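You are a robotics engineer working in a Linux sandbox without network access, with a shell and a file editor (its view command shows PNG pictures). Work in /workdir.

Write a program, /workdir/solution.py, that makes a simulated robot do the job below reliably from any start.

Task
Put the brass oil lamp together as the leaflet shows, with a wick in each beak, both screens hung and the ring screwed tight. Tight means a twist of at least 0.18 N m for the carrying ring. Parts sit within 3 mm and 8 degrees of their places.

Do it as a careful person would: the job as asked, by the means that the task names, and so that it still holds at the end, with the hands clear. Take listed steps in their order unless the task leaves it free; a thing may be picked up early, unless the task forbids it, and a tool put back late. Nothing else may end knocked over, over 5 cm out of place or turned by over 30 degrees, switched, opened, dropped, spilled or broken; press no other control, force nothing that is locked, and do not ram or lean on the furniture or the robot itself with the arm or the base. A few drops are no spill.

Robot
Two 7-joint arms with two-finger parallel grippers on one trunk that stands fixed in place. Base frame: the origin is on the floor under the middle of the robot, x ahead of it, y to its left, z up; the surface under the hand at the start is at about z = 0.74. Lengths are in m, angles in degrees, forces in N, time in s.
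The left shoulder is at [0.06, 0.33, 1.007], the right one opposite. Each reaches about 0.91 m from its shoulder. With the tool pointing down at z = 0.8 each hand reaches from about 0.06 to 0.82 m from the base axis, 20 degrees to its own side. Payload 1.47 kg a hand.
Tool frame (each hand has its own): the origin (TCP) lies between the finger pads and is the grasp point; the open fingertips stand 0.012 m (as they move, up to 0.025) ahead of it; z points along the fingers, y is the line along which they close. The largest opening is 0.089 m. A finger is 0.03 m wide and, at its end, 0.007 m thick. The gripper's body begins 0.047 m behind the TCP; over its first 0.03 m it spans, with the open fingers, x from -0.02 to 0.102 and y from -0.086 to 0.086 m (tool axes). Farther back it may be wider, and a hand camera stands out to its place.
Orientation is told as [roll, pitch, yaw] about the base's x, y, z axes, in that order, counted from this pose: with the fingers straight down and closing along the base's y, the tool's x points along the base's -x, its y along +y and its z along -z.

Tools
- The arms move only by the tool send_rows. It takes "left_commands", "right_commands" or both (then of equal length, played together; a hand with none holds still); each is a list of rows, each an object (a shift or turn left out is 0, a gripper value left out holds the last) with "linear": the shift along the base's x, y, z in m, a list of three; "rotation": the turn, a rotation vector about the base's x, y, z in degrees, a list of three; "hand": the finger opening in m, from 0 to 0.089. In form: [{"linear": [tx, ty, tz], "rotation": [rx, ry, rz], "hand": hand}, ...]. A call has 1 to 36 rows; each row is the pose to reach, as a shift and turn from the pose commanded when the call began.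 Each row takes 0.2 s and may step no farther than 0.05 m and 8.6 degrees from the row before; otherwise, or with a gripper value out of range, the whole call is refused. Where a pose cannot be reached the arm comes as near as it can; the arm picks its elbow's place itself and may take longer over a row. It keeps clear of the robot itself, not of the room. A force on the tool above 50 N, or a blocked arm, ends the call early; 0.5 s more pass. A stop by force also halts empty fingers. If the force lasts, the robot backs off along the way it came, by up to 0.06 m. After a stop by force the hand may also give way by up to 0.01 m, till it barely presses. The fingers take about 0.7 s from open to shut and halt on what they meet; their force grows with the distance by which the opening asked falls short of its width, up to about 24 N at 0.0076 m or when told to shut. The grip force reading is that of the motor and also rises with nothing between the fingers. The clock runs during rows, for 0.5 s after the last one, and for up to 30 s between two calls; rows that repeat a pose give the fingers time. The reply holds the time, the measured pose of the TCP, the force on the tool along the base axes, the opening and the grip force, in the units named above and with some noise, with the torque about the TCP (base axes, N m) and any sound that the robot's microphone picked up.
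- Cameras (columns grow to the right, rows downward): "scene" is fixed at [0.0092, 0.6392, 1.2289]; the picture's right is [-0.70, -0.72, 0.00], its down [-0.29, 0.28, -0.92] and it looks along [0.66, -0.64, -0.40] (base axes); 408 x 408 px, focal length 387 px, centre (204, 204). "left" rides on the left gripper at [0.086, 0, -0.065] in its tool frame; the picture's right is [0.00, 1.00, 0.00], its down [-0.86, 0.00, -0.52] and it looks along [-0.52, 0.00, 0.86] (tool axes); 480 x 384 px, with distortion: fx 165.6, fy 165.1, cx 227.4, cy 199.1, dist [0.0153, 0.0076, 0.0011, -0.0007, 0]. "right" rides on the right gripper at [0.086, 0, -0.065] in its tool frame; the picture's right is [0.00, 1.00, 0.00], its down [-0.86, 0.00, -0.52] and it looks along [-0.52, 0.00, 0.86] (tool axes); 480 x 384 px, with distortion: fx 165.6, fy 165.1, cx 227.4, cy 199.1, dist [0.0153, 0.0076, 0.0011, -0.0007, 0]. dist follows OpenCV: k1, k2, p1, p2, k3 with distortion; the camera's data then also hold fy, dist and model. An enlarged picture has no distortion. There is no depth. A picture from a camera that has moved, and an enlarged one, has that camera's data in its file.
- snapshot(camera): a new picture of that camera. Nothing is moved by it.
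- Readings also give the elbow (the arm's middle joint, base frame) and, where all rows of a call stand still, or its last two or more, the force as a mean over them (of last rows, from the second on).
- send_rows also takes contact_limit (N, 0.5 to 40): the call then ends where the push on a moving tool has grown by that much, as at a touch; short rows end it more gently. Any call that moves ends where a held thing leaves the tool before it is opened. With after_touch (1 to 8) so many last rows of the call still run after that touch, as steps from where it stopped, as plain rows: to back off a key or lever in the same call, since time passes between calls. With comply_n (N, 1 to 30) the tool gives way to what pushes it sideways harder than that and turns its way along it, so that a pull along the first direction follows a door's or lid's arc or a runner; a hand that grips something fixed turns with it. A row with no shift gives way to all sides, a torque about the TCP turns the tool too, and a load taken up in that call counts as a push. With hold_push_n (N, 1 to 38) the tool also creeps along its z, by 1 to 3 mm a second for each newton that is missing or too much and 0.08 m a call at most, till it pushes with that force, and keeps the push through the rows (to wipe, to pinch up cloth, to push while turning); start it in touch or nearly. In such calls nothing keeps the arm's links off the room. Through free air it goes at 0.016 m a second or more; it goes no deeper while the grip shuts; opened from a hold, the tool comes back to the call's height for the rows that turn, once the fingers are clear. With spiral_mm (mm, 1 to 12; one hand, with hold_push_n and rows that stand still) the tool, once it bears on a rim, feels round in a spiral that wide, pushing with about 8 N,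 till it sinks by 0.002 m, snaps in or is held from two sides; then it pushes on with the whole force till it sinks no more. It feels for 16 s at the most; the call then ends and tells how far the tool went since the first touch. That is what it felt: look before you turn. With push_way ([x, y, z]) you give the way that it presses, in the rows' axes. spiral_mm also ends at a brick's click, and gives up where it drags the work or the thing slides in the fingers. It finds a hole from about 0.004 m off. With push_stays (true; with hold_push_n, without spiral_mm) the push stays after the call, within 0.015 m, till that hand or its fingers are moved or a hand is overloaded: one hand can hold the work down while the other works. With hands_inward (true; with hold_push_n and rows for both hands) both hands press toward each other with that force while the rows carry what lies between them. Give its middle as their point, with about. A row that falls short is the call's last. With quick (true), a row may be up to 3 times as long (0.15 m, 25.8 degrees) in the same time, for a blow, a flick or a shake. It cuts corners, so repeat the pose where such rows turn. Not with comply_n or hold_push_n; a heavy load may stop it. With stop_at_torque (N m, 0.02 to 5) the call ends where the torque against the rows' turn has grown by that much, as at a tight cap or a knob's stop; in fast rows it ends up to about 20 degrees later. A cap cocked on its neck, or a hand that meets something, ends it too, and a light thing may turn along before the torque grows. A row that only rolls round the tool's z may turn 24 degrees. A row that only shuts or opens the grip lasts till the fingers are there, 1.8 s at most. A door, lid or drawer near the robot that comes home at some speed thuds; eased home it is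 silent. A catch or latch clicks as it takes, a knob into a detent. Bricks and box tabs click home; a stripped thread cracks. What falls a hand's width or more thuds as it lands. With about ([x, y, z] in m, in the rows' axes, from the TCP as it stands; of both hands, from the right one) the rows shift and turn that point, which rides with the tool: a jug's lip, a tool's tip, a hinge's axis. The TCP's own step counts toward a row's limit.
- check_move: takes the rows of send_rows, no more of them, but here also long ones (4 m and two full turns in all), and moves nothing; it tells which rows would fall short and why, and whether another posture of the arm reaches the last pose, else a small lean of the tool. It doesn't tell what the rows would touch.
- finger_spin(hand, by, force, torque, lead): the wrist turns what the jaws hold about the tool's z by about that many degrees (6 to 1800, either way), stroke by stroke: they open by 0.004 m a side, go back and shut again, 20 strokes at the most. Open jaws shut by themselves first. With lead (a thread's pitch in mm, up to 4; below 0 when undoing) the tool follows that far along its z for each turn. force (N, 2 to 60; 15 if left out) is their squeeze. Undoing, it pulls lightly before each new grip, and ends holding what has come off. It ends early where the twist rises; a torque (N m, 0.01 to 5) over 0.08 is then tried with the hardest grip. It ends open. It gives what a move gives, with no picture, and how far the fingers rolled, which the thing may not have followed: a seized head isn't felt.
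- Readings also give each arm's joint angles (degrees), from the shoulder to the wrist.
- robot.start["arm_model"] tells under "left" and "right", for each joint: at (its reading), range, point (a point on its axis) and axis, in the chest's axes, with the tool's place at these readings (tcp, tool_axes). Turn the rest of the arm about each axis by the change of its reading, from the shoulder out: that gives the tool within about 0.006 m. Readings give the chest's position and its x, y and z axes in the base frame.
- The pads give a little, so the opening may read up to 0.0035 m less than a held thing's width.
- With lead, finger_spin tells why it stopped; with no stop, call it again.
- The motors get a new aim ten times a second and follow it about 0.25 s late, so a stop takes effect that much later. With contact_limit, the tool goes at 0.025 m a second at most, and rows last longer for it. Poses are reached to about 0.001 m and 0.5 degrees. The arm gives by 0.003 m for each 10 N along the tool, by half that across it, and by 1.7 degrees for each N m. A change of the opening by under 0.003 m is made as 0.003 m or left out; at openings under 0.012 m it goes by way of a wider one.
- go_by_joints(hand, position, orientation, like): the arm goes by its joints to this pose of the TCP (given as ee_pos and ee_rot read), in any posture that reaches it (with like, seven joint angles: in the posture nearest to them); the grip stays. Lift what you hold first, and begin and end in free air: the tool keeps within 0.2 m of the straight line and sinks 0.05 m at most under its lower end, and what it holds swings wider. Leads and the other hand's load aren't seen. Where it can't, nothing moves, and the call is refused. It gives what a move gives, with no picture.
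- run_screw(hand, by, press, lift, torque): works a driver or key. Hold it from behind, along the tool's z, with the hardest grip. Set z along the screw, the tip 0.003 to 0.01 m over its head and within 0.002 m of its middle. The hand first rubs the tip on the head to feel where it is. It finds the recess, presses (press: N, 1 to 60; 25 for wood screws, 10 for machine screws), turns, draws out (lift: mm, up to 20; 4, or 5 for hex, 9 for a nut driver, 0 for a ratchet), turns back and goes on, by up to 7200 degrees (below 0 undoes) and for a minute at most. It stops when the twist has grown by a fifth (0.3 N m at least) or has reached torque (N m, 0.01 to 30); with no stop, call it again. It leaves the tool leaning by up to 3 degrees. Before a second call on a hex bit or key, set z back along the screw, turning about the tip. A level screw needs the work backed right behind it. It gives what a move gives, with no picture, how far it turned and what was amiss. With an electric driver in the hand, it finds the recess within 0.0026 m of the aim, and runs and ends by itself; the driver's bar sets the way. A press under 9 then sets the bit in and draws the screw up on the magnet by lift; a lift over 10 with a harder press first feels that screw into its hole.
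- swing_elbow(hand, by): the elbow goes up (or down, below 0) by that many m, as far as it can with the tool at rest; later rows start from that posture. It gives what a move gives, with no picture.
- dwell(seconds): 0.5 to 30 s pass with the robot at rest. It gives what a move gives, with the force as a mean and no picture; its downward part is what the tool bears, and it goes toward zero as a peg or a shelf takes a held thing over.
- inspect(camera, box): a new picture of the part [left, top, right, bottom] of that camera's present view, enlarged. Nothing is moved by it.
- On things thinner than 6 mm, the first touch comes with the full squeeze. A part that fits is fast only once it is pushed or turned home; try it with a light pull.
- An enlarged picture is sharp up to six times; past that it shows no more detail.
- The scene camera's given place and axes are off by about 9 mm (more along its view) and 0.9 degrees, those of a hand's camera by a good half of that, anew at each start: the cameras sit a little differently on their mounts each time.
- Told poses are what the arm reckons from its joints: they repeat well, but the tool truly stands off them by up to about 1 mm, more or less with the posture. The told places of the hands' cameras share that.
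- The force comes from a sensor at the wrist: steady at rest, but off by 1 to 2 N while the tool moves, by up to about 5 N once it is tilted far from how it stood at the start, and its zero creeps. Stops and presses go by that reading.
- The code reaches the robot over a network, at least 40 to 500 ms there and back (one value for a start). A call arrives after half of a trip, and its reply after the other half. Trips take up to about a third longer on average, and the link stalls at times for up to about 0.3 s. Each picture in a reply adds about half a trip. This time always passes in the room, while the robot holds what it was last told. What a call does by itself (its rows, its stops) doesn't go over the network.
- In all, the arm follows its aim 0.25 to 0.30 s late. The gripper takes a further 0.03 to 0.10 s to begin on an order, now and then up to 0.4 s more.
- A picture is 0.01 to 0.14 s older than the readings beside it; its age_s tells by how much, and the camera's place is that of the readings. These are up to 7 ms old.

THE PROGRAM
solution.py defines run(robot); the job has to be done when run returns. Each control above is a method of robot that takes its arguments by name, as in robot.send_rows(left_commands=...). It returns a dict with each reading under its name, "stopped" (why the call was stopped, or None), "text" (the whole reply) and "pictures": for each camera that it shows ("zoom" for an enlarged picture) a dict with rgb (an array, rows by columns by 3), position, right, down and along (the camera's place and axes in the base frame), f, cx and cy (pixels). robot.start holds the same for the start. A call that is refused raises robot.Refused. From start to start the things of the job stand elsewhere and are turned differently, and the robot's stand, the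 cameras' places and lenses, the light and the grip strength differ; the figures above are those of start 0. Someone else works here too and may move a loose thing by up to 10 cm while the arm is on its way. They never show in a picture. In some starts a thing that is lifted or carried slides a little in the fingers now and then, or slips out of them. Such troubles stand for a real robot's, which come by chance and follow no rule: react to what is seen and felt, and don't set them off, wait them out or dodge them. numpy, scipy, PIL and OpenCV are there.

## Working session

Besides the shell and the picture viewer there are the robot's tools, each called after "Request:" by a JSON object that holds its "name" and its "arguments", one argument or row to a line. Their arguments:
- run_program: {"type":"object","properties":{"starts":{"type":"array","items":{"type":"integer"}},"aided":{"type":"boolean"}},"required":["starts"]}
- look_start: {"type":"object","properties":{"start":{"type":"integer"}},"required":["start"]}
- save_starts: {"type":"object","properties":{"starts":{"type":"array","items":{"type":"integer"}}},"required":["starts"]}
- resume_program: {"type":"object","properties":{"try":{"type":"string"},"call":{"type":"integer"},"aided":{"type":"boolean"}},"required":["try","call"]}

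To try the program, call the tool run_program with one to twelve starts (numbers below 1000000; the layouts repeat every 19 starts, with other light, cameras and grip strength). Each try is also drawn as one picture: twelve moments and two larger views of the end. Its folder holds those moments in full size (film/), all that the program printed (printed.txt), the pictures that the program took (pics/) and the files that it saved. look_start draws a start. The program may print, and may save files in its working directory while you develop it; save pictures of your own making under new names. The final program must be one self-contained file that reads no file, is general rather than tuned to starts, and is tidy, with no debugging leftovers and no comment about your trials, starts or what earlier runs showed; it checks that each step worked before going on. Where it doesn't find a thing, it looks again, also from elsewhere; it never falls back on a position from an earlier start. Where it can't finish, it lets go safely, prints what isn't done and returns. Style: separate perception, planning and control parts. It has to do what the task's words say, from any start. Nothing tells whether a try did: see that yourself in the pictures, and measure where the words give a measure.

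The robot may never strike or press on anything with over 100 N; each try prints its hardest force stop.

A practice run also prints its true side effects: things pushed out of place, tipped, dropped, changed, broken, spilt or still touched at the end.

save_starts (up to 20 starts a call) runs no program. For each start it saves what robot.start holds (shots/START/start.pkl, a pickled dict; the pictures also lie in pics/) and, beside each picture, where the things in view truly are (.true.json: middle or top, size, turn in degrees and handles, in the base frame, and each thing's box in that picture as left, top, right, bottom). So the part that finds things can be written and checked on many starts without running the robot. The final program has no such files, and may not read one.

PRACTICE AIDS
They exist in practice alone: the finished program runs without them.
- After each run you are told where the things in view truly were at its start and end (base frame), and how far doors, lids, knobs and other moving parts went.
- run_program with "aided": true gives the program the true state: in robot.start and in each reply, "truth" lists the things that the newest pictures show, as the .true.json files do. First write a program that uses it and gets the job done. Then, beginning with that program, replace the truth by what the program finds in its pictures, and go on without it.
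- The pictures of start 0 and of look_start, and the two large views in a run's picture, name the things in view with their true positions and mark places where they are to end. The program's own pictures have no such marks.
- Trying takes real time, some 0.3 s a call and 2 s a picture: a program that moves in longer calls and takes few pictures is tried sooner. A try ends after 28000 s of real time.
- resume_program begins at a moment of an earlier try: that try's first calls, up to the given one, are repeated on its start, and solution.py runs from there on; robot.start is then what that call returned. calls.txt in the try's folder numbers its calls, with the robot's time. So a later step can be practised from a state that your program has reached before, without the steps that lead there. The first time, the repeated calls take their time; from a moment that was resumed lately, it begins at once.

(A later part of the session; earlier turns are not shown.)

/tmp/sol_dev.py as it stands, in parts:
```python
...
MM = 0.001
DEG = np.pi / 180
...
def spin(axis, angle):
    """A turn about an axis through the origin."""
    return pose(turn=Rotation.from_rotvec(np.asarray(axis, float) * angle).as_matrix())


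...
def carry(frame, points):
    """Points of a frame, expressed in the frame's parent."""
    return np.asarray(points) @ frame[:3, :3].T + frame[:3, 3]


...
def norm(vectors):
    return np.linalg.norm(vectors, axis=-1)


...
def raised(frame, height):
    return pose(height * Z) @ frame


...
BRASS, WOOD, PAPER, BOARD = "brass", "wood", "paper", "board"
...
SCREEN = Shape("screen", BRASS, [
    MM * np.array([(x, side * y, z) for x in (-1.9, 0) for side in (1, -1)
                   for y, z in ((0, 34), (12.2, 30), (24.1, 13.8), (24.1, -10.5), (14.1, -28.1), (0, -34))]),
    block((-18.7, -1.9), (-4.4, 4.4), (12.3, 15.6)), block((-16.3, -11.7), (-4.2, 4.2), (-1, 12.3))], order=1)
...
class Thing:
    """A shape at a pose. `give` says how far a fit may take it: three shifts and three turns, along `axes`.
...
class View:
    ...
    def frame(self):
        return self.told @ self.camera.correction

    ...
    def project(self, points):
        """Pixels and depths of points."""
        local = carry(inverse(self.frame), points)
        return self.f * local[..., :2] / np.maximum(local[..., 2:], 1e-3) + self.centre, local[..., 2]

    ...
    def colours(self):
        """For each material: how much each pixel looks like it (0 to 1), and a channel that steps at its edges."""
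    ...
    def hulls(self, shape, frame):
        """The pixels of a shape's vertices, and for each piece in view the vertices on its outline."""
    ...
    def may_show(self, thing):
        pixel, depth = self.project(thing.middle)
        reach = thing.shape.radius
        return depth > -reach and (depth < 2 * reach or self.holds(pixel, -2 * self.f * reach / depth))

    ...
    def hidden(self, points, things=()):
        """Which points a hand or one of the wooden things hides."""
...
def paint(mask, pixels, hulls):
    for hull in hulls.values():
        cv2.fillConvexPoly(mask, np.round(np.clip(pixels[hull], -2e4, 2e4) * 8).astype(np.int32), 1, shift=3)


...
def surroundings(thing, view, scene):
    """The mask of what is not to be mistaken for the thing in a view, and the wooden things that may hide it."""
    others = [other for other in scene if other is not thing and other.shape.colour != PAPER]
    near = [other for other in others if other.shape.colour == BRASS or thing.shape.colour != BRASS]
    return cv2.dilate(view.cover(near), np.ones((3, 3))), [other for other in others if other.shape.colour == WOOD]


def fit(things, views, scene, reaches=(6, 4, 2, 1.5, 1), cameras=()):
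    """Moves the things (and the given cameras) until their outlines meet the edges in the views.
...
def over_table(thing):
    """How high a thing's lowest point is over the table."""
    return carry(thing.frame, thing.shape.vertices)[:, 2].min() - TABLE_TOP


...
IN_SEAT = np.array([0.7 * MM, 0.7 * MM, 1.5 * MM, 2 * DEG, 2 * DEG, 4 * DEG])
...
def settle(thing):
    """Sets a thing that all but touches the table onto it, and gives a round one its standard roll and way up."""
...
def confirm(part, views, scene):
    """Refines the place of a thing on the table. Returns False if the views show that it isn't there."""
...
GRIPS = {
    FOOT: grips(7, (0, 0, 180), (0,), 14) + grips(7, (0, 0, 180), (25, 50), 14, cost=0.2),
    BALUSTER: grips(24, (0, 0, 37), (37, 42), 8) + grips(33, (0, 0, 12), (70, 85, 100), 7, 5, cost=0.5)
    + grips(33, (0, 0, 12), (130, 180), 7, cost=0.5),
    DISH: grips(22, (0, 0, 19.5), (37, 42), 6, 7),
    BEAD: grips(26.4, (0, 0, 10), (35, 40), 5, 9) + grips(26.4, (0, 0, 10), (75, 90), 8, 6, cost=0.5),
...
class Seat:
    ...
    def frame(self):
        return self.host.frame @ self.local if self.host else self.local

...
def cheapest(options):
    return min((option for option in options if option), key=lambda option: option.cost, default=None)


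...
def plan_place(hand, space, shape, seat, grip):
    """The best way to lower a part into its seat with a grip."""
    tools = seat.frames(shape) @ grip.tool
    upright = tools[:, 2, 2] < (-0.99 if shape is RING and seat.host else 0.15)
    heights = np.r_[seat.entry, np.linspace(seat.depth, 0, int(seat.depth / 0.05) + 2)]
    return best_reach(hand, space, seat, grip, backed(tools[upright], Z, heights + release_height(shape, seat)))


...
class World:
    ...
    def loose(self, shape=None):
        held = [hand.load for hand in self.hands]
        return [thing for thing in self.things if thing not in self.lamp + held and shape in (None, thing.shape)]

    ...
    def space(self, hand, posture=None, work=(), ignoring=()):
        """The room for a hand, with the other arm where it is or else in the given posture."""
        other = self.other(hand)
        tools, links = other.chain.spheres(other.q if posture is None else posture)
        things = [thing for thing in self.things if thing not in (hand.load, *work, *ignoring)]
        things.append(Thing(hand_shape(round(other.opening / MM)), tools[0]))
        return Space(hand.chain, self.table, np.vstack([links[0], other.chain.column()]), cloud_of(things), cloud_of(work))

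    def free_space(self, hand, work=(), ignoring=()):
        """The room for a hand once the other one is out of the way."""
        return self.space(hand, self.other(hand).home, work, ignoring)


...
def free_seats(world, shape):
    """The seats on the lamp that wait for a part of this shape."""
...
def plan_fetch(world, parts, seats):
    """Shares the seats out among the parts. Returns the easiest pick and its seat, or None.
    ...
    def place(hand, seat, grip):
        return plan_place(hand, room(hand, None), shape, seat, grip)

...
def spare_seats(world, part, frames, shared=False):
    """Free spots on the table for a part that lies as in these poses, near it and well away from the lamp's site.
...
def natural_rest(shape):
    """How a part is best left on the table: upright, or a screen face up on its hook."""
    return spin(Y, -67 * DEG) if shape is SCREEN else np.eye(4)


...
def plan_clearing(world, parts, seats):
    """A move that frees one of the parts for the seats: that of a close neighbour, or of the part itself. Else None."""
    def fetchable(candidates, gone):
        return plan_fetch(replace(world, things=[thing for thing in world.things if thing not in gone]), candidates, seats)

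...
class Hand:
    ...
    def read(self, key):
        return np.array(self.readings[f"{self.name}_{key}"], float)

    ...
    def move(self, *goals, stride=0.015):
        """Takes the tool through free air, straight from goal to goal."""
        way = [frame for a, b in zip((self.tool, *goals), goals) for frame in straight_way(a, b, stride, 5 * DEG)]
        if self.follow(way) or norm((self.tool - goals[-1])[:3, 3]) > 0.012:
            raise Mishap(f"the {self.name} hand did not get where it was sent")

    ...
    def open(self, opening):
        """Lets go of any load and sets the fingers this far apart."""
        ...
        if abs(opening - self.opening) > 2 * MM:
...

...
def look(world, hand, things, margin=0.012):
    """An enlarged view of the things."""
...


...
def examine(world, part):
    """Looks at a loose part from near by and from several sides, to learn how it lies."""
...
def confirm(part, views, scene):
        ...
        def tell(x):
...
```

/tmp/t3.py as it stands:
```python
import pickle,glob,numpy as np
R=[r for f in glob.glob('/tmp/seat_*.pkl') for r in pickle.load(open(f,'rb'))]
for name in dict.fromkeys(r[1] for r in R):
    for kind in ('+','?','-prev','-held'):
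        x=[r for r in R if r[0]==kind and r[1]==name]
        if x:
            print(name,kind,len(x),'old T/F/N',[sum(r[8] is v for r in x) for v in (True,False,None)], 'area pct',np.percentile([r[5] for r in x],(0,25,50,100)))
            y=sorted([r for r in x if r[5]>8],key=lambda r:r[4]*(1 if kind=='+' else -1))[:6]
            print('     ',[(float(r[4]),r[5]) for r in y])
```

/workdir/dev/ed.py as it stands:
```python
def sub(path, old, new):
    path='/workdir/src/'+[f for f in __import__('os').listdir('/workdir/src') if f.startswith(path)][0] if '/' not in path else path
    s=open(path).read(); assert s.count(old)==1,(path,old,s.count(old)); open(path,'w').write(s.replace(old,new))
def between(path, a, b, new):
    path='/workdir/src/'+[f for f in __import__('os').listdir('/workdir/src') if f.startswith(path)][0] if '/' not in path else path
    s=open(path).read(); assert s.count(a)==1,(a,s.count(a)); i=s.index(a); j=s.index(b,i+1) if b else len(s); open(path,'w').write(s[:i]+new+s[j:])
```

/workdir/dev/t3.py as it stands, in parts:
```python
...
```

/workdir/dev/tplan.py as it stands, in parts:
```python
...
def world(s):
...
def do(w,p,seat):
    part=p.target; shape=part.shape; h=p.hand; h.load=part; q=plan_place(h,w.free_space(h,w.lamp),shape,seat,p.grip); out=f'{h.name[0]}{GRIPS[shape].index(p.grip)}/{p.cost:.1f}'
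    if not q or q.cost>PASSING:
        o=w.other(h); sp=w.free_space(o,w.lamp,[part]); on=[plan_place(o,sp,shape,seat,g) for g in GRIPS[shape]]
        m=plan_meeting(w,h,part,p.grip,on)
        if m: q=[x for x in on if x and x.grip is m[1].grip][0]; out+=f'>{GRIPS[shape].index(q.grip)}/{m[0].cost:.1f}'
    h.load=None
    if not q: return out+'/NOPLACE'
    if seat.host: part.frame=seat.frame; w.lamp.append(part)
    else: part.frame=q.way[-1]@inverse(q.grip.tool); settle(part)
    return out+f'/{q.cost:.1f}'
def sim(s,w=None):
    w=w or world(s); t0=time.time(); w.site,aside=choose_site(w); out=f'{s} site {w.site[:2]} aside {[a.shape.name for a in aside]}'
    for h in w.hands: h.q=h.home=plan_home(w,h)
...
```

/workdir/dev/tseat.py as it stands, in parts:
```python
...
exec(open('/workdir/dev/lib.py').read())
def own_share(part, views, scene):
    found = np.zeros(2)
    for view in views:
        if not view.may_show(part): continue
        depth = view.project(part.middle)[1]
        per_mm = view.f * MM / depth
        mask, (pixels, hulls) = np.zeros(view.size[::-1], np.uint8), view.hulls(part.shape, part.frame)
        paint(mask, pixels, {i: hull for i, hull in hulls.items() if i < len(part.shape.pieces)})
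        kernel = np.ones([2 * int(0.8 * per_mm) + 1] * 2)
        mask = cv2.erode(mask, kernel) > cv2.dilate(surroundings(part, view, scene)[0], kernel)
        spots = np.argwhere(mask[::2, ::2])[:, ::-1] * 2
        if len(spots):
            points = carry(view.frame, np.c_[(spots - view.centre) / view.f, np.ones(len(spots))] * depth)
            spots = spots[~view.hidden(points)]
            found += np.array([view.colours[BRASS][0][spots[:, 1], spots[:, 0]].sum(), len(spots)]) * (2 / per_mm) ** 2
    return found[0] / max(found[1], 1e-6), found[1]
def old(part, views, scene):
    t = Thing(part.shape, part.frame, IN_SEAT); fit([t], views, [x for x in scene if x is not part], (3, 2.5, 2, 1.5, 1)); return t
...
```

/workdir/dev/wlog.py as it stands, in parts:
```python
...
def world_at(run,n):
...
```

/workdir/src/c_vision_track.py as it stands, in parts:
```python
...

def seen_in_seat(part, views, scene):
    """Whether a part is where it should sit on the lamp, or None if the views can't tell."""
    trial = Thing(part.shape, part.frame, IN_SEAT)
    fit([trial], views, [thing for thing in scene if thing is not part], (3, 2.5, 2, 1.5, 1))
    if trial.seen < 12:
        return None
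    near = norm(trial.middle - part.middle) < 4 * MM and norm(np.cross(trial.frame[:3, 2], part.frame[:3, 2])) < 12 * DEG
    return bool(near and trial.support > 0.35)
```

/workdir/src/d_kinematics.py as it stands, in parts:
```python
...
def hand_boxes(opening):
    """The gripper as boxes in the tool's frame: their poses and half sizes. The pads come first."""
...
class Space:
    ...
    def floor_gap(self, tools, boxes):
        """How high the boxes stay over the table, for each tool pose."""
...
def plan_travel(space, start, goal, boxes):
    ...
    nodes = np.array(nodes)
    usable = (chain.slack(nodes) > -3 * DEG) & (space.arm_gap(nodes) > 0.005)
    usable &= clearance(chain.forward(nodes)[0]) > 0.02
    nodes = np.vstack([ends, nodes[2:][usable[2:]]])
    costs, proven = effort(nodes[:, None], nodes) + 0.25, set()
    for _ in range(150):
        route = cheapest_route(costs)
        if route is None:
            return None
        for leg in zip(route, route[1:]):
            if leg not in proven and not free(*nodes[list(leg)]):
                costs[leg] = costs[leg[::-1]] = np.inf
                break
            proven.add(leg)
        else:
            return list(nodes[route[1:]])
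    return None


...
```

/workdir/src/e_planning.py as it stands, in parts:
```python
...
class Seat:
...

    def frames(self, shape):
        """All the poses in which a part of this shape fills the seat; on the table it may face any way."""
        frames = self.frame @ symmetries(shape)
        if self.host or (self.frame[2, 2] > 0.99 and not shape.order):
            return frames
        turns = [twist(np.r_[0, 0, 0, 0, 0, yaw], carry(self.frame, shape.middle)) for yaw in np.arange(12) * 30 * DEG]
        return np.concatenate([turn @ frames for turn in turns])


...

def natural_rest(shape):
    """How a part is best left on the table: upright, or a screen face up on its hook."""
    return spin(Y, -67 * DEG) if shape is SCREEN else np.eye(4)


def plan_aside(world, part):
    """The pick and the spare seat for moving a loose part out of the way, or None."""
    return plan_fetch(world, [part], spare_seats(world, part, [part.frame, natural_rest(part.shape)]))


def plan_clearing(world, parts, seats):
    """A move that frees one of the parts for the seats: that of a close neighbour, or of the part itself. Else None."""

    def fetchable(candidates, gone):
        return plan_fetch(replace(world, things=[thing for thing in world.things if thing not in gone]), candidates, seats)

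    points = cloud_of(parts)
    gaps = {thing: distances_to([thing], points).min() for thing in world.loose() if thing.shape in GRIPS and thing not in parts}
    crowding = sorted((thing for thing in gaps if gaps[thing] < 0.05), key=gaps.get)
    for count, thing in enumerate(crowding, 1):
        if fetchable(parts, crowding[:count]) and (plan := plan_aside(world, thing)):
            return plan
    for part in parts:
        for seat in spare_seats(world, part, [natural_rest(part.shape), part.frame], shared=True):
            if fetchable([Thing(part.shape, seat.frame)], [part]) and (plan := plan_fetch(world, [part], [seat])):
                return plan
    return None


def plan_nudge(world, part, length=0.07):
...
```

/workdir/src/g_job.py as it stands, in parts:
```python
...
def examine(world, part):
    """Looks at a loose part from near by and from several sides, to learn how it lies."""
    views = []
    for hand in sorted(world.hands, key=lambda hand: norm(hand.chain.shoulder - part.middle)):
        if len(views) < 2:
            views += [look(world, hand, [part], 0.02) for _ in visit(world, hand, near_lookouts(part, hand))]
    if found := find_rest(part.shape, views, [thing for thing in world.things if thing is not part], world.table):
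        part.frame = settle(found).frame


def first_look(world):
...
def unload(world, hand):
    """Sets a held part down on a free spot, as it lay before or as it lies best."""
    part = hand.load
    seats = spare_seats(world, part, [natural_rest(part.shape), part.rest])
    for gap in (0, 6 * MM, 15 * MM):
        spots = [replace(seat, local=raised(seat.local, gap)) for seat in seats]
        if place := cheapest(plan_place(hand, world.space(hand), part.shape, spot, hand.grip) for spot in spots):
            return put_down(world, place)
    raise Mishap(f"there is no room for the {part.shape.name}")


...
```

```bash
cd /workdir && export OMP_NUM_THREADS=1 OPENBLAS_NUM_THREADS=1 && python3 - <<'EOF'
exec(open('/workdir/dev/ed.py').read())
sub('e_', """    def frames(self, shape):
        \"\"\"All the poses""", """    def lifted(self, gap):
        \"\"\"A spot on the table for a part that is let go this far over it, where a finger has to stay beneath.\"\"\"
        return replace(self, local=raised(self.local, gap))

    def frames(self, shape):
        \"\"\"All the poses""")
between('e_', """    for part in parts:
        for seat in spare_seats(world, part, [natural_rest(part.shape), part.frame], shared=True):""", """    return None


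def plan_nudge""", """    for part in parts:
        spots = spare_seats(world, part, [natural_rest(part.shape), part.frame], shared=True)
        spots = [spot for spot in spots if fetchable([Thing(part.shape, spot.frame)], [part])]
        for gap, spot in itertools.product((0, 6 * MM), spots):
            if plan := plan_fetch(world, [part], [spot.lifted(gap)]):
                return plan
""")
sub('g_', """        spots = [replace(seat, local=raised(seat.local, gap)) for seat in seats]
        if place := cheapest(plan_place(hand, world.space(hand), part.shape, spot, hand.grip) for spot in spots):
""", """        if place := cheapest(plan_place(hand, world.space(hand), part.shape, seat.lifted(gap), hand.grip) for seat in seats):
""")
EOF
(python3 dev/tplan.py 6 > /tmp/p1 2>&1 &); python3 dev/tplan.py 18 > /tmp/p2 2>&1; sleep 15; cat /tmp/p1 /tmp/p2 | sed -E 's/ aside \[\]//; s/bal:.*fon:[^ ]*//'
cat > /tmp/t7.py <<'EOF'
exec(open('/workdir/dev/wlog.py').read())
for n in (299,362):
    w=world_at('027_start25',n)
    parts,seats=w.loose(SCREEN),free_seats(w,SCREEN); t0=time.time()
    f=plan_clearing(w,parts,seats); print('clear',f and (f[0].hand.name,f[0].target.shape.name,GRIPS[f[0].target.shape].index(f[0].grip),f[1].frame[:3,3],f[1].frame[2,:3]),time.time()-t0)
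EOF
python3 /tmp/t7.py
```

```text
18 site [ 0.43 -0.05] shift ('r', 0.0) 0.032 |  hol:r0/0.0/0.0 hol:r0/0.0/0.0 hol:l0/0.0/0.0 hol:l0/0.0/0.0 cov:l2/0.3/0.4 arm:r0/0.1/0.0 scr:r4/0.2/0.2 scr!CLEAR(None):NONE rin:r2/0.0>0/0.6/0.0 t=15
clear None 20.242863416671753
clear None 26.35238528251648
```

```bash
cd /workdir && export OMP_NUM_THREADS=1 OPENBLAS_NUM_THREADS=1 && cat /tmp/p1 | cut -c150-; cat > /tmp/t7.py <<'EOF'
exec(open('/workdir/dev/wlog.py').read())
w=world_at('027_start25',362)
parts,seats=w.loose(SCREEN),free_seats(w,SCREEN); part=parts[0]; G=GRIPS[SCREEN]
spots = spare_seats(w, part, [natural_rest(part.shape), part.frame], shared=True)
for s in spots[:1]:
    print(s.frame[:3,3],s.frame[2,:3])
    for gi in range(48,64):
        g=G[gi]; t=(s.frame@g.tool)[None]
        print(gi,'tool z up',t[0,2,2].round(2),'floor',(w.free_space(w.hands[1]).floor_gap(t,hand_boxes(g.width))*1000).round(1), 'now',(part.frame@g.tool)[2,2].round(2),(w.free_space(w.hands[1]).floor_gap((part.frame@g.tool)[None],hand_boxes(g.width))*1000).round(1))
EOF
python3 /tmp/t7.py
```

```text
/0.0/0.0 hol:r0/0.0/0.0 cov:l0/0.0/0.0 arm:l0/0.0/0.0 scr:r5/0.4/0.1 scr!CLEAR(None):NONE rin:l3/0.6>1/0.8/0.0 t=38
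[ 0.42 -0.14  0.76] [0.92 0.   0.39]
48 tool z up -0.86 floor [-10.6] now -0.53 [-21.8]
49 tool z up -0.86 floor [-10.6] now -0.53 [-15.8]
50 tool z up -0.92 floor [-7.2] now -0.7 [-14.3]
51 tool z up -0.92 floor [-7.2] now -0.7 [-14.3]
52 tool z up -0.85 floor [-10.9] now -0.9 [-8.6]
53 tool z up -0.85 floor [-10.9] now -0.9 [-8.6]
54 tool z up -0.73 floor [-13.5] now -0.9 [-7.6]
55 tool z up -0.73 floor [-13.5] now -0.9 [-7.6]
56 tool z up -0.86 floor [-10.6] now -0.99 [5.4]
57 tool z up -0.86 floor [-10.6] now -0.99 [5.4]
58 tool z up -0.92 floor [-7.2] now -0.94 [1.6]
59 tool z up -0.92 floor [-7.2] now -0.94 [1.6]
60 tool z up -0.85 floor [-10.9] now -0.65 [-3.5]
61 tool z up -0.85 floor [-10.9] now -0.65 [-8.8]
62 tool z up -0.73 floor [-13.5] now -0.44 [-4.5]
63 tool z up -0.73 floor [-13.5] now -0.44 [-40.4]
```

```bash
cd /workdir && export OMP_NUM_THREADS=1 OPENBLAS_NUM_THREADS=1 && python3 - <<'EOF'
exec(open('/workdir/dev/ed.py').read())
between('e_', """    def lifted(self, gap):""", """    def frames(self, shape):""", "")
between('e_', """    for part in parts:
        spots = spare_seats(""", """    return None


def plan_nudge""", """    for part in parts:
        for seat in spare_seats(world, part, [*natural_rests(part.shape), part.frame], shared=True):
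            if (plan := plan_fetch(world, [part], [seat])) and fetchable([Thing(part.shape, seat.frame)], [part]):
                return plan
""")
between('e_', "def natural_rest(shape):", "def plan_aside", '''def natural_rests(shape):
    """How a part is best left on the table: upright, or a screen face up on its hook, sloping or about to sink so."""
    return [spin(Y, -67 * DEG), spin(Y, -83 * DEG)] if shape is SCREEN else [np.eye(4)]


''')
sub('e_', "[part.frame, natural_rest(part.shape)]))", "[part.frame, natural_rests(part.shape)[0]]))")
sub('g_', """        if place := cheapest(plan_place(hand, world.space(hand), part.shape, seat.lifted(gap), hand.grip) for seat in seats):
""", """        spots = [replace(seat, local=raised(seat.local, gap)) for seat in seats]
        if place := cheapest(plan_place(hand, world.space(hand), part.shape, spot, hand.grip) for spot in spots):
""")
sub('g_', "[natural_rest(part.shape), part.rest]", "[*natural_rests(part.shape), part.rest]")
sub('g_', '''    """Looks at a loose part from near by and from several sides, to learn how it lies."""''', '''    """Looks at a loose part from near by and from several sides, to learn how it lies. Returns whether it is there."""''')
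sub('g_', """        part.frame = settle(found).frame
""", """        part.frame = settle(found).frame
    return found is not None
""")
sub('g_', """    settle(part)
    hand.move(place.way[0])
    part.certain = confirm(part, [look(world, hand, [part])], world.things)
""", """    standing = settle(part).frame[2, 2] > 0.99 and over_table(part) < MM
    hand.move(place.way[0])
    part.certain = confirm(part, [look(world, hand, [part])], world.things) if standing else examine(world, part)
""")
EOF
cat > /tmp/t7.py <<'EOF'
exec(open('/workdir/dev/wlog.py').read())
for n in (299,362):
    w=world_at('027_start25',n)
    parts,seats=w.loose(SCREEN),free_seats(w,SCREEN); t0=time.time()
    f=plan_clearing(w,parts,seats); print('clear',f and (f[0].hand.name,f[0].target.shape.name,GRIPS[f[0].target.shape].index(f[0].grip),f[1].frame[:3,3],f[1].frame[2,:3]),time.time()-t0)
EOF
(python3 dev/tplan.py 6 18 > /tmp/p1 2>&1 &); python3 /tmp/t7.py; sleep 40;  cat /tmp/p1 | cut -c150-
```

```text
clear None 22.694122552871704
clear ('left', 'screen', 58, array([ 0.42, -0.14,  0.76]), array([0.99, 0.  , 0.12])) 8.820831060409546
/0.0/0.0 hol:r0/0.0/0.0 cov:l0/0.0/0.0 arm:l0/0.0/0.0 scr:r5/0.4/0.1 scr!CLEAR(None):NONE rin:l3/0.6>1/0.8/0.0 t=41
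:l0/0.0/0.0 hol:l0/0.0/0.0 cov:l2/0.3/0.4 arm:r0/0.1/0.0 scr:r4/0.2/0.2 scr!CLEAR(None):NONE rin:r2/0.0>0/0.6/0.0 t=15
```

```bash
cd /workdir && export OMP_NUM_THREADS=1 OPENBLAS_NUM_THREADS=1 && cat > /tmp/t7.py <<'EOF'
exec(open('/workdir/dev/wlog.py').read())
w=world_at('027_start25',299)
parts,seats=w.loose(SCREEN),free_seats(w,SCREEN); part=parts[0]; G=GRIPS[SCREEN]
spots = spare_seats(w, part, [spin(Y,-a*DEG) for a in (78,83,87,90)], shared=True)
for s in spots:
    print(s.frame[:3,3],s.frame[2,:3],[float((w.free_space(w.hands[1]).floor_gap((s.frame@G[gi].tool)[None],hand_boxes(G[gi].width))[0]*1000).round(1)) for gi in range(48,64,2)], 
      plan_fetch(w,[part],[s]) is not None, plan_fetch(replace(w,things=[t for t in w.things if t is not part]),[Thing(SCREEN,s.frame)],seats) is not None)
EOF
python3 /tmp/t7.py
```

```text
[ 0.39 -0.11  0.76] [0.98 0.   0.21] [-4.6, -1.2, -3.2, -6.1, -4.6, -1.2, -3.2, -6.1] False True
[ 0.39 -0.11  0.76] [0.99 0.   0.12] [-1.1, 2.3, 1.1, -2.0, -1.1, 2.3, 1.1, -2.0] False True
[ 0.39 -0.11  0.76] [1.   0.   0.05] [2.1, 5.4, 4.9, 1.7, 2.1, 5.4, 4.9, 1.7] True True
[ 0.39 -0.11  0.76] [1. 0. 0.] [4.5, 7.8, 7.8, 4.5, 4.5, 7.8, 7.8, 4.5] True True
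[ 0.54 -0.02  0.76] [0.98 0.   0.21] [-4.6, -1.2, -3.2, -6.1, -4.6, -1.2, -3.2, -6.1] False False
[ 0.54 -0.02  0.76] [0.99 0.   0.12] [-1.1, 2.3, 1.1, -2.0, -1.1, 2.3, 1.1, -2.0] False False
[ 0.54 -0.02  0.76] [1.   0.   0.05] [2.1, 5.4, 4.9, 1.7, 2.1, 5.4, 4.9, 1.7] True False
[ 0.54 -0.02  0.76] [1. 0. 0.] [4.5, 7.8, 7.8, 4.5, 4.5, 7.8, 7.8, 4.5] True False
```

```bash
cd /workdir && export OMP_NUM_THREADS=1 OPENBLAS_NUM_THREADS=1 && python3 - <<'EOF'
exec(open('/workdir/dev/ed.py').read())
sub('e_', "spin(Y, -83 * DEG)", "spin(Y, -87 * DEG)")
between('c_vision_track', "def seen_in_seat(", None, '''def own_fill(part, views, scene):
    """The area that a part alone would fill in the views, with no other brass behind it, and the share of brass there."""
    area = brass = 0.0
    for view in (view for view in views if view.may_show(part)):
        depth, (pixels, hulls) = view.project(part.middle)[1], view.hulls(part.shape, part.frame)
        inside, clutter = np.zeros(view.size[::-1], np.uint8), surroundings(part, view, scene)[0]
        for i, hull in hulls.items():
            paint(inside if i < len(part.shape.pieces) else clutter, pixels, {i: hull})
        rim = np.ones([2 * int(0.8 * MM * view.f / max(depth, 0.05)) + 1] * 2)
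        spots = 2 * np.argwhere((cv2.erode(inside, rim) > cv2.dilate(clutter, rim))[::2, ::2])[:, ::-1]
        if len(spots):
            spots = spots[~view.hidden(carry(view.frame, depth * np.c_[(spots - view.centre) / view.f, np.ones(len(spots))]))]
            area += len(spots) * (2 * depth / view.f) ** 2
            brass += view.colours[BRASS][0][spots[:, 1], spots[:, 0]].sum() * (2 * depth / view.f) ** 2
    return area, brass / max(area, 1e-12)


def seen_in_seat(part, views, scene):
    """Whether a part is where it should sit on the lamp, or None if the views can't tell."""
    trial = Thing(part.shape, part.frame, IN_SEAT)
    fit([trial], views, [thing for thing in scene if thing is not part], (3, 2.5, 2, 1.5, 1))
    near = norm(trial.middle - part.middle) < 4 * MM and norm(np.cross(trial.frame[:3, 2], part.frame[:3, 2])) < 12 * DEG
    if trial.seen >= 12 and not (near and trial.support > 0.35):
        return False
    area, share = own_fill(part, views, scene)
    return bool(share > 0.3) if area > 20 * MM * MM else None
''')
s=open('/workdir/dev/tseat.py').read()
a=s.index('def own_share'); b=s.index('def old(')
s=s[:a]+"def own_share(part,V,sc):\n    a,s=own_fill(part,V,sc); return s,a/MM/MM\n"+s[b:]
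open('/workdir/dev/tseat.py','w').write(s)
EOF
rm -f /tmp/seat_*.pkl; (python3 dev/tseat.py 023_start11 023_start13 023_start14 024_start15 025_start0 026_start1 026_start4 > /tmp/o1 2>&1 &) ; python3 dev/tseat.py 027_start20 027_start23 027_start25 027_start28 027_start31 027_start37 026_start9 2>&1 | tail; sleep 20; cat /tmp/o1; python3 /tmp/t3.py | grep -A1 -E "wick|cover|screen|ring|bead" | grep -v "^--"; python3 - <<'EOF'
import pickle,glob
R=[r for f in glob.glob('/tmp/seat_*.pkl') for r in pickle.load(open(f,'rb'))]
for r in R:
    if (r[0]=='+' and r[8] is False) or (r[0][0]=='-' and r[8] is True): print(r)
EOF
```

```text
bead + 14 old T/F/N [1, 0, 13] area pct [ 0.  0.  0. 25.]
      [(0.51, 9), (0.54, 25)]
bead -prev 14 old T/F/N [0, 0, 14] area pct [0. 0. 0. 6.]
      []
bead -held 14 old T/F/N [0, 0, 14] area pct [ 0.  0.  0. 19.]
      [(0.0, 19)]
wick holder + 56 old T/F/N [46, 0, 10] area pct [  0.   47.5  69.  189. ]
      [(0.81, 40), (0.85, 93), (0.86, 54), (0.86, 70), (0.87, 64), (0.88, 71)]
wick holder -prev 56 old T/F/N [0, 51, 5] area pct [  0.   36.5  67.  213. ]
      [(0.69, 87), (0.01, 60), (0.01, 77), (0.0, 35), (0.0, 72), (0.0, 213)]
wick holder -held 56 old T/F/N [0, 45, 11] area pct [ 0.   36.75 58.   83.  ]
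      [(0.05, 20), (0.02, 73), (0.01, 83), (0.0, 49), (0.0, 61), (0.0, 80)]
cover + 12 old T/F/N [12, 0, 0] area pct [ 78.  113.5 131.5 159. ]
      [(0.76, 98), (0.79, 152), (0.81, 142), (0.82, 150), (0.83, 159), (0.85, 144)]
cover -prev 12 old T/F/N [0, 12, 0] area pct [ 94.  119.5 127.  363. ]
      [(0.01, 129), (0.0, 363), (0.0, 150), (0.0, 115), (0.0, 108), (0.0, 123)]
cover -held 12 old T/F/N [0, 12, 0] area pct [ 74.   112.75 127.5  157.  ]
      [(0.03, 131), (0.0, 145), (0.0, 157), (0.0, 74), (0.0, 151), (0.0, 78)]
screen arm + 13 old T/F/N [13, 0, 0] area pct [ 721.  768. 1136. 1810.]
      [(0.51, 880), (0.79, 753), (0.8, 759), (0.84, 721), (0.85, 1810), (0.85, 768)]
screen arm -prev 13 old T/F/N [0, 13, 0] area pct [ 802.  967. 1384. 1641.]
      [(0.18, 1478), (0.13, 1391), (0.06, 1335), (0.01, 858), (0.0, 802), (0.0, 1438)]
screen arm -held 13 old T/F/N [0, 13, 0] area pct [ 326.  514.  752. 1443.]
      [(0.02, 580), (0.0, 1441), (0.0, 634), (0.0, 1443), (0.0, 345), (0.0, 1272)]
screen + 23 old T/F/N [22, 1, 0] area pct [ 730.  1434.5 1950.  3817. ]
      [(0.56, 730), (0.78, 1079), (0.78, 1830), (0.79, 1529), (0.82, 944), (0.89, 1103)]
screen ? 2 old T/F/N [0, 2, 0] area pct [ 789.    919.75 1050.5  1312.  ]
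      [(0.75, 1312), (0.03, 789)]
screen -prev 22 old T/F/N [0, 22, 0] area pct [ 796.  1501.5 2125.5 3193. ]
      [(0.06, 1162), (0.02, 2230), (0.0, 1364), (0.0, 2781), (0.0, 1393), (0.0, 3035)]
screen -held 23 old T/F/N [0, 23, 0] area pct [ 258.  543.  855. 2284.]
      [(0.15, 2064), (0.11, 2284), (0.02, 414), (0.01, 987), (0.01, 669), (0.0, 1038)]
carrying ring + 20 old T/F/N [19, 1, 0] area pct [ 565.  663.  774. 1155.]
      [(0.62, 857), (0.69, 595), (0.72, 1155), (0.77, 672), (0.79, 820), (0.81, 953)]
carrying ring -prev 10 old T/F/N [0, 10, 0] area pct [378. 499. 547. 867.]
      [(0.09, 499), (0.02, 533), (0.0, 561), (0.0, 378), (0.0, 499), (0.0, 381)]
carrying ring -held 10 old T/F/N [0, 10, 0] area pct [137.   207.25 233.5  271.  ]
      [(0.09, 211), (0.01, 217), (0.0, 206), (0.0, 271), (0.0, 263), (0.0, 250)]
('+', 'screen', '027_start23', 548, np.float64(0.78), 1830, np.float64(0.95), 118, False)
('+', 'carrying ring', '027_start28', 438, np.float64(0.69), 595, np.float64(0.9), 240, False)
```

```bash
cd /workdir && grep -h "SEATED carrying" runs/02[3-7]*/log.txt | cut -c1-110; grep -n -B12 -A3 "MISHAP in put_on" runs/027_start28/log.txt | grep -v zoom | cut -c1-170; grep -n -B25 -A3 "MISHAP in mount_next the foot\|MISHAP in shift_foot" runs/027_start20/log.txt | grep -v zoom | cut -c1-200 | head -40
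```

```text
SEATED carrying ring True d[ 0.6 -0.3 -0.5] r[-1.   2.5  2.4] s0.94/237
SEATED carrying ring True d[-0.7  0.3 -0.9] r[-1.9 -1.   0.6] s0.95/229
SEATED carrying ring True d[ 1.1 -0.3 -1.1] r[ 0.1  2.2 -0.2] s0.87/251
SEATED carrying ring True d[ 1.3 -0.7 -0.2] r[-1.5  3.   0.3] s0.96/275
SEATED carrying ring True d[-0.8 -0.4 -1.7] r[-0.3 -0.6  1.1] s0.93/240
SEATED carrying ring True d[-0.2 -1.3  0.3] r[-0.4  0.4  1.2] s0.94/230
SEATED carrying ring True d[-1.4  0.  -0.3] r[-1.3 -1.   0.5] s0.97/241
SEATED carrying ring False d[-0. -0.  0.] r[-0.  0. -0.] s0.00/31
SEATED carrying ring True d[ 0.2  0.1 -0.5] r[-2.3  0.5  0.3] s0.95/234
SEATED carrying ring False d[-0.1 -0.1 -0.1] r[ 0.3 -0.2  0.4] s0.03/27
SEATED carrying ring False d[-0.6  0.4 -1. ] r[ 1.5  2.2 -0.1] s0.02/133
SEATED carrying ring False d[-0.7  0.3 -1.1] r[1.3 2.6 0.2] s0.02/330
SEATED carrying ring False d[-0. -0. -0.] r[ 0. -0.  0.] s0.00/30
SEATED carrying ring False d[-0.5  0.4 -1. ] r[1.6 2.1 0.2] s0.02/133
SEATED carrying ring False d[-0.7  0.4 -1. ] r[1.5 2.5 0.3] s0.02/328
SEATED carrying ring False d[-0. -0. -0.] r[ 0. -0.  0.] s0.00/29
SEATED carrying ring False d[-0.6  0.4 -1. ] r[ 1.6  2.2 -0. ] s0.02/128
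SEATED carrying ring False d[-0.8  0.2 -1.2] r[0.7 2.3 0.6] s0.03/323
SEATED carrying ring False d[-0. -0. -0.] r[ 0. -0.  0.] s0.00/27
SEATED carrying ring False d[-0.6  0.4 -1. ] r[1.6 2.2 0.1] s0.02/129
SEATED carrying ring False d[-0.7  0.1 -1.2] r[0.8 2.7 0.8] s0.03/315
SEATED carrying ring False d[-0. -0. -0.] r[ 0. -0.  0.] s0.00/30
SEATED carrying ring False d[-0.6  0.4 -1. ] r[ 1.5  2.1 -0.2] s0.02/127
SEATED carrying ring False d[-0.8  0.2 -1.1] r[0.7 2.3 0.4] s0.03/325
SEATED carrying ring False d[-0. -0. -0.] r[ 0.  -0.   0.1] s0.00/31
SEATED carrying ring False d[ 0.4  1.2 -3.3] r[ 2.3 -0.2 -1.5] s0.05/131
SEATED carrying ring False d[-0.7  0.3 -0.9] r[1.8 2.1 0.2] s0.03/327
SEATED carrying ring True d[-0.3 -0.1 -0.7] r[-1.5  0.1  2.2] s0.90/247
SEATED carrying ring False d[-0.  -0.3 -1.7] r[-0.9  0.2  0.2] s0.23/102
SEATED carrying ring False d[-0.2 -0.4 -2. ] r[-1.  -0.4 -3.3] s0.27/109
SEATED carrying ring False d[-0.4  0.1  0.2] r[ 0.7  0.5 -3.1] s0.09/452
SEATED carrying ring True d[-1.  -2.9 -0.4] r[-1.   0.7  0.2] s0.66/323
SEATED carrying ring True d[-0.8  0.3 -0.7] r[-1.3 -0.4  1.5] s0.96/232
SEATED carrying ring True d[-0.3 -0.3 -0.7] r[0.3 0.8 2.2] s0.92/247
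563-  429 t772 l rows n=1 P[ 454.6  -77.3 1000.9] F[1.3 3.1 1.2] T[ 1.  0. 14.] g7.1 
564-  430 t773 l rows n=1 P[ 454.6  -77.7 1001. ] F[2.5 3.2 1.2] T[13.  3. 16.] g7.1 
565-  431 t774 l rows n=1 P[ 455.6  -78.5 1000.8] F[ 3.8 -0.5  0.6] T[-2. -2. 23.] g7.1 
566-  432 t774 l rows n=1 P[ 452.2  -82.2 1000.6] F[ 2.3 -5.2 -0.1] T[10. -5. 18.] g7.1 
567-  433 t775 l rows n=1 P[ 452.1  -82.5 1000.5] F[ 1.  -4.5  0.1] T[ 1. -2. 23.] g7.1 
568-  434 t776 l rows n=1 P[ 451.1  -82.1 1000.7] F[-0.2 -5.   0.7] T[ 9. 13. 31.] g7.1 
569-  435 t777 l rows n=1 P[ 451.3  -82.2 1000.7] F[-1.  -4.1  1.3] T[ 5. 16. 34.] g7.1 
570-  436 t778 l rows n=1 P[ 452.3  -79.5 1000. ] F[-0.3 -1.  -0.3] T[16. -7.  1.] g22.5 
571-  437 t780 l rows n=6 P[ 452.1  -80.2 1064.1] F[-0.4 -0.9 -0.3] T[15. -7.  0.] g22.5 
574-LAMP#69 | foot [0. 0.] | font 0.0 | arm 0.0 NO LAMP
575:MISHAP in put_on the carrying ring is not seen in its seat
576-MISHAP in mount_next the carrying ring is not seen in its seat
577-TAKE_STOCK 
578-  440 t783 l joints  P[ 397.5   93.5 1062.4] F[ 0.  -0.9  0.1] T[15. -3.  1.] g22.5 
37-STOCK missing []
38-MAKE_ROOM 
39-SHIFT_FOOT 
40-PICK <right grip [1] cost 0.0 at [ 649.6 -188.8  930.5] z[ 0. -0. -1.]> 
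41-  36 t60 l joints  P[ 309.5  380.2 1110.1] F[ 0.  -0.3  0. ] T[ 1.  1. -1.] g88.8 
42-  37 t61 r rows n=1 P[ 503.5 -413.8 1060.3] F[ 0.1  0.1 -0.1] T[-1.  3.  0.] g22.8 
43-  38 t63 r joints  P[ 649.5 -186.8 1015. ] F[ 0.  -0.2  0.1] T[4. 0. 1.] g22.8 
45-CONFIRM foot True d[0.3 0.2 0. ] r[-0.  -0.   1.1]
46-  40 t66 r rows n=12 contact_limit=4 P[ 650.1 -190.7  968.9] F[0.2 0.  0.1] T[0. 3. 1.] g22.8 
48-CONFIRM foot True d[-0.1  0.1  0. ] r[-0.  -0.   1.6]
49-  42 t69 r rows n=13 contact_limit=4 P[ 649.7 -188.4  931. ] F[0.  0.  0.1] T[ 0. -1.  1.] g22.8 
50-  43 t70 r rows n=1 P[ 649.6 -189.   930.8] F[ 0.5 -1.3  0.3] T[-1.  0.  0.] g6.9 
51-  44 t74 r rows n=13 P[ 649.7 -188.8  981.2] F[  0.   -0.1 -11.4] T[ 2. -5.  0.] g6.9 
52-  45 t80 r rows n=29 P[369.7  -0.2 981.2] F[  0.2  -0.1 -11.6] T[ 3. -1. -1.] g6.9 
53-  46 t83 r rows n=27 contact_limit=7 P[369.7   0.2 957.4] F[-0.6 -0.3 -8.8] T[ 1. -3.  0.] g6.9 STOP stopped in row 9 (right hand): the force on the tool changed by as much as was asked; the comman
54-  47 t85 r rows n=6 P[369.4  -0.7 980.6] F[  0.    0.  -11.6] T[-1. -3.  0.] g6.9 
55-  48 t91 r rows n=29 P[ 649.6 -188.5  980.1] F[ -0.1   0.1 -11.4] T[ 1. -3.  1.] g5.3 
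56-  49 t93 r rows n=27 contact_limit=7 P[ 650.5 -189.   960.6] F[ 1.4  0.6 -8.3] T[ 0. -4.  1.] g5.3 STOP stopped in row 9 (right hand): the force on the tool changed by as much as was asked; the com
57-  50 t95 r rows n=1 P[ 650.1 -189.1  959.4] F[ 0.1  0.3 -0.1] T[-4.  1.  1.] g22.8 
58-  51 t96 r rows n=4 P[ 649.3 -188.6 1014.4] F[ 0.1  0.2 -0.4] T[-2.  1.  1.] g22.8 
60-CONFIRM foot True d[-1.3  0.8  0. ] r[-0.  -0.   0.9]
61:MISHAP in shift_foot the foot has not got to the site
62-MISHAP in make_room the foot has not got to the site
63-TAKE_STOCK 
64-  53 t99 r joints  P[ 309.7 -379.7 1109.8] F[0.5 0.2 0.5] T[-4.  6.  2.] g22.8 
```

```bash
cd /workdir && n=$(grep -n "MISHAP in put_on" runs/027_start37/log.txt | head -1 | cut -d: -f1); sed -n "$((n-75)),$((n+2))p" runs/027_start37/log.txt | grep -v " zoom " | sed -E 's/ +/ /g; s/STOP stopped in row ([0-9]+) \([a-z]+ hand\): the force on the tool changed.*/TOUCH \1/' | cut -c1-210
```

```text
 270 t591 r joints P[ 426.3 -55.6 1007.4] F[-0.5 -0.4 -1.7] T[ 6. -6. 0.] g20.6 
LOCATE#50 arm d[-0.2 0.2 0.3] r[-0. 0.1 0. ] s0.99/133 | foot [-0.3 1.2] | font 0.0 
 273 t594 r rows n=5 P[427.3 -55.2 992.1] F[-0.7 -0.2 -1.7] T[ 1. -10. 0.] g20.6 
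LOCATE#51 arm d[ 1.6 -0.1 2.5] r[ 0. 0. -0.2] s0.95/116 | foot [ 0.2 -0.1] | font 0.1 
 276 t597 r rows n=2 P[427.8 -56.7 988.8] F[-1.2 -0.2 -1.8] T[ 2. -18. 1.] g20.6 
 277 t604 r rows n=36 contact_limit=4.5 P[427.4 -55.4 945.1] F[-0.8 0.8 -0.4] T[ 2. -5. 1.] g20.6 TOUCH 32
 278 t606 r rows n=1 P[427.9 -56.5 945.1] F[-1. -0.3 -0.5] T[ 4. -14. 0.] g36.4 
 279 t608 r rows n=6 P[ 427.6 -56.4 1010.2] F[-0.7 -0.3 -1. ] T[ 3. -10. 0.] g36.4 
LAMP#52 | foot [-0.1 -0.1] | font 0.0 | arm 0.6 
SEATED screen arm True d[ 0.3 -0.6 -0.5] r[-0.5 0.6 0.1] s0.96/115
MOUNT_NEXT screen
PICK <right grip [4] cost 0.2 at [ 601.9 -587.6 769.2] z[ 0.3 -0. -1. ]> 
 282 t614 r joints P[ 617.5 -352.2 939.8] F[-0.6 -0.3 -0.6] T[ 4. -10. -1.] g36.4 
 283 t617 r joints P[ 601.3 -587.8 854.2] F[-0.8 -0.6 -0.8] T[ 7. -15. 4.] g36.4 
 284 t619 r rows n=1 P[ 601.4 -587.5 854.3] F[-0.8 -0.6 -0.8] T[ 7. -15. 4.] g64.4 
CONFIRM screen True d[-0.6 0.6 -0. ] r[-0. -0. 1.2]
 286 t623 r rows n=11 contact_limit=4 P[ 601.6 -587.4 807.2] F[-0.7 -0.2 -0.6] T[ 2. -13. 3.] g64.4 
CONFIRM screen True d[ 0. -0. -0.] r[-0. -0. 0.2]
 288 t627 r rows n=12 contact_limit=4 P[ 601.8 -586.8 769.5] F[-0.6 0. -0.9] T[ -2. -13. 1.] g64.4 
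 289 t629 r rows n=1 P[ 601.8 -586.7 769.7] F[-0.8 -0.1 -0.8] T[ 2. -16. 2.] g47.9 
 290 t632 r rows n=9 P[ 600.9 -586.7 853.9] F[-0.6 0.1 -1.1] T[ -2. -11. 1.] g47.9 
PUT_ON <right grip [] cost 0.2 at [368.3 24.7 922.6] z[ 0.5 -0.6 -0.6]> 
 291 t634 r joints P[ 612.7 -249.8 949.6] F[-0.7 -0.3 -1.8] T[ 5. -6. -1.] g47.9 
 292 t636 r joints P[ 477.9 -93.4 1099.4] F[-0.5 -0.2 -1. ] T[-1. -6. 3.] g47.9 
 293 t637 r joints P[368.4 24.2 987.5] F[-1. -0.6 -1.1] T[ -1. -14. 14.] g47.9 
LOCATE#55 screen d[0.1 0.1 0.3] r[-0. 0.1 0. ] s0.22/87 | foot [ 0.3 -0.3] | font -0.1 | arm -0.0 
 296 t642 r rows n=8 P[368.2 25. 953.8] F[-0.5 -0.2 -0.8] T[-3. -9. 7.] g47.9 
LOCATE#56 screen d[ 0.4 -0.2 0.6] r[-0. -0. 0.] s0.26/74 | foot [-0.2 0. ] | font 0.2 | arm 0.1 
 299 t645 r rows n=2 P[367.5 24.7 949.4] F[-0.6 -0.1 -1.2] T[ -7. -12. 7.] g47.9 
 300 t648 r rows n=32 contact_limit=4.5 P[368.8 24.4 936.6] F[ 0.4 -1.8 0. ] T[-12. -16. 7.] g47.9 TOUCH 13
 301 t666 r rows n=2 hold_push_n=5 spiral_mm=2.5 push_way=[0, 0, -1] P[368.6 23.7 931.4] F[-2.4 3. 3.2] T[-19. -17. 5.] g47.9 
 302 t668 r rows n=18 contact_limit=4.5 P[368.6 24.1 931.2] F[-0.7 -0.3 1.6] T[-12. -17. 9.] g47.9 TOUCH 5
 303 t685 r rows n=2 hold_push_n=5 spiral_mm=4.5 push_way=[0, 0, -1] P[372.7 26.8 930.9] F[-3.2 -1.1 2. ] T[ -4. -6. -20.] g47.9 
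 304 t686 r rows n=17 contact_limit=4.5 P[372.9 27. 930.8] F[-2.8 -0.8 2.2] T[ -8. -7. -16.] g47.9 TOUCH 4
 305 t690 r rows n=12 P[374.1 27.4 987.3] F[-0.8 -0.3 -1. ] T[ -5. -14. 10.] g47.9 
LOCATE#57 screen d[0.1 0.4 0.3] r[ 0. 0.1 -0. ] s0.19/77 | foot [-0.5 0.2] | font -1.0 | arm -4.6 
 308 t694 r rows n=9 P[374.1 30.1 954.1] F[-0.2 0.1 -1.2] T[-10. -8. 3.] g47.9 
LOCATE#58 screen d[-0.1 -0. -0.1] r[-0. 0.1 0. ] s0.28/67 | foot [-0.1 0.1] | font 0.1 | arm 0.0 
 311 t697 r rows n=2 P[373.7 29.9 949.9] F[-0.8 -0.2 -1.1] T[ -7. -13. 10.] g47.9 
 312 t700 r rows n=32 contact_limit=4.5 P[374.8 29. 939.1] F[ 0.6 -2. 0.4] T[-10. -16. 14.] g47.9 TOUCH 10
 313 t706 r rows n=2 hold_push_n=5 spiral_mm=2.5 push_way=[0, 0, -1] P[374.3 28.4 932.1] F[-1.2 -0.1 0.9] T[ -9. -16. 10.] g47.9 STOP stopped in row 2 (right hand): it sank and bears again, or is held from two 
 314 t708 r rows n=18 contact_limit=4.5 P[374.6 28.6 932. ] F[-0.9 0. 1. ] T[-13. -17. 11.] g47.9 TOUCH 4
 315 t725 r rows n=2 hold_push_n=5 spiral_mm=4.5 push_way=[0, 0, -1] P[373. 26.9 930.5] F[-0.6 -0.7 4.2] T[-16. -21. 9.] g47.9 
 316 t727 r rows n=17 contact_limit=4.5 P[373.2 27.4 930.8] F[-0.9 -0.7 2.3] T[ -9. -17. 13.] g47.9 TOUCH 4
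 317 t731 r rows n=12 P[372.7 27.5 987.4] F[-1.1 -0.2 -2.5] T[ -1. -13. 12.] g47.9 
LOCATE#59 screen d[-1.8 -0.1 -1.7] r[-0.1 0.4 0. ] s0.71/89 | foot [ 0. -0.2] | font -0.5 | arm -3.1 
 320 t735 r rows n=9 P[380.5 29.6 953.7] F[-0.8 -0.1 -1. ] T[ -7. -12. 9.] g47.9 
LOCATE#60 screen d[-0.3 0.1 -0.2] r[-0. 0.1 0. ] s0.84/62 | foot [-0.2 0.4] | font 0.1 | arm -1.1 
 323 t738 r rows n=2 P[380.8 31.2 950.2] F[-0.6 -0.4 -1.1] T[ -4. -11. 9.] g47.9 
 324 t742 r rows n=32 contact_limit=4.5 P[381.3 31.9 932.2] F[-0.6 -0.1 0.4] T[-10. -14. 9.] g47.9 TOUCH 18
 325 t760 r rows n=2 hold_push_n=5 spiral_mm=2.5 push_way=[0, 0, -1] P[381.1 32.1 930.6] F[-0.1 -2.9 3.8] T[-18. -22. 11.] g47.9 
 326 t762 r rows n=17 contact_limit=4.5 P[381.6 32.3 931. ] F[-0.7 -0.4 1.6] T[-12. -17. 11.] g47.9 TOUCH 5
 327 t779 r rows n=2 hold_push_n=5 spiral_mm=4.5 push_way=[0, 0, -1] P[381.5 33.2 930.2] F[ 1.4 -5.8 3.8] T[-20. -17. 3.] g47.9 
 328 t781 r rows n=16 contact_limit=4.5 P[382.7 33. 930.3] F[ 0. -2.7 2.8] T[-14. -16. 9.] g47.9 TOUCH 4
 329 t784 r rows n=12 P[381.7 34.4 988.6] F[-0.7 -0.4 -1.3] T[ -7. -13. 9.] g47.9 
MISHAP in put_on the screen does not go into its seat
MISHAP in mount_next the screen does not go into its seat
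UNLOAD right 
```

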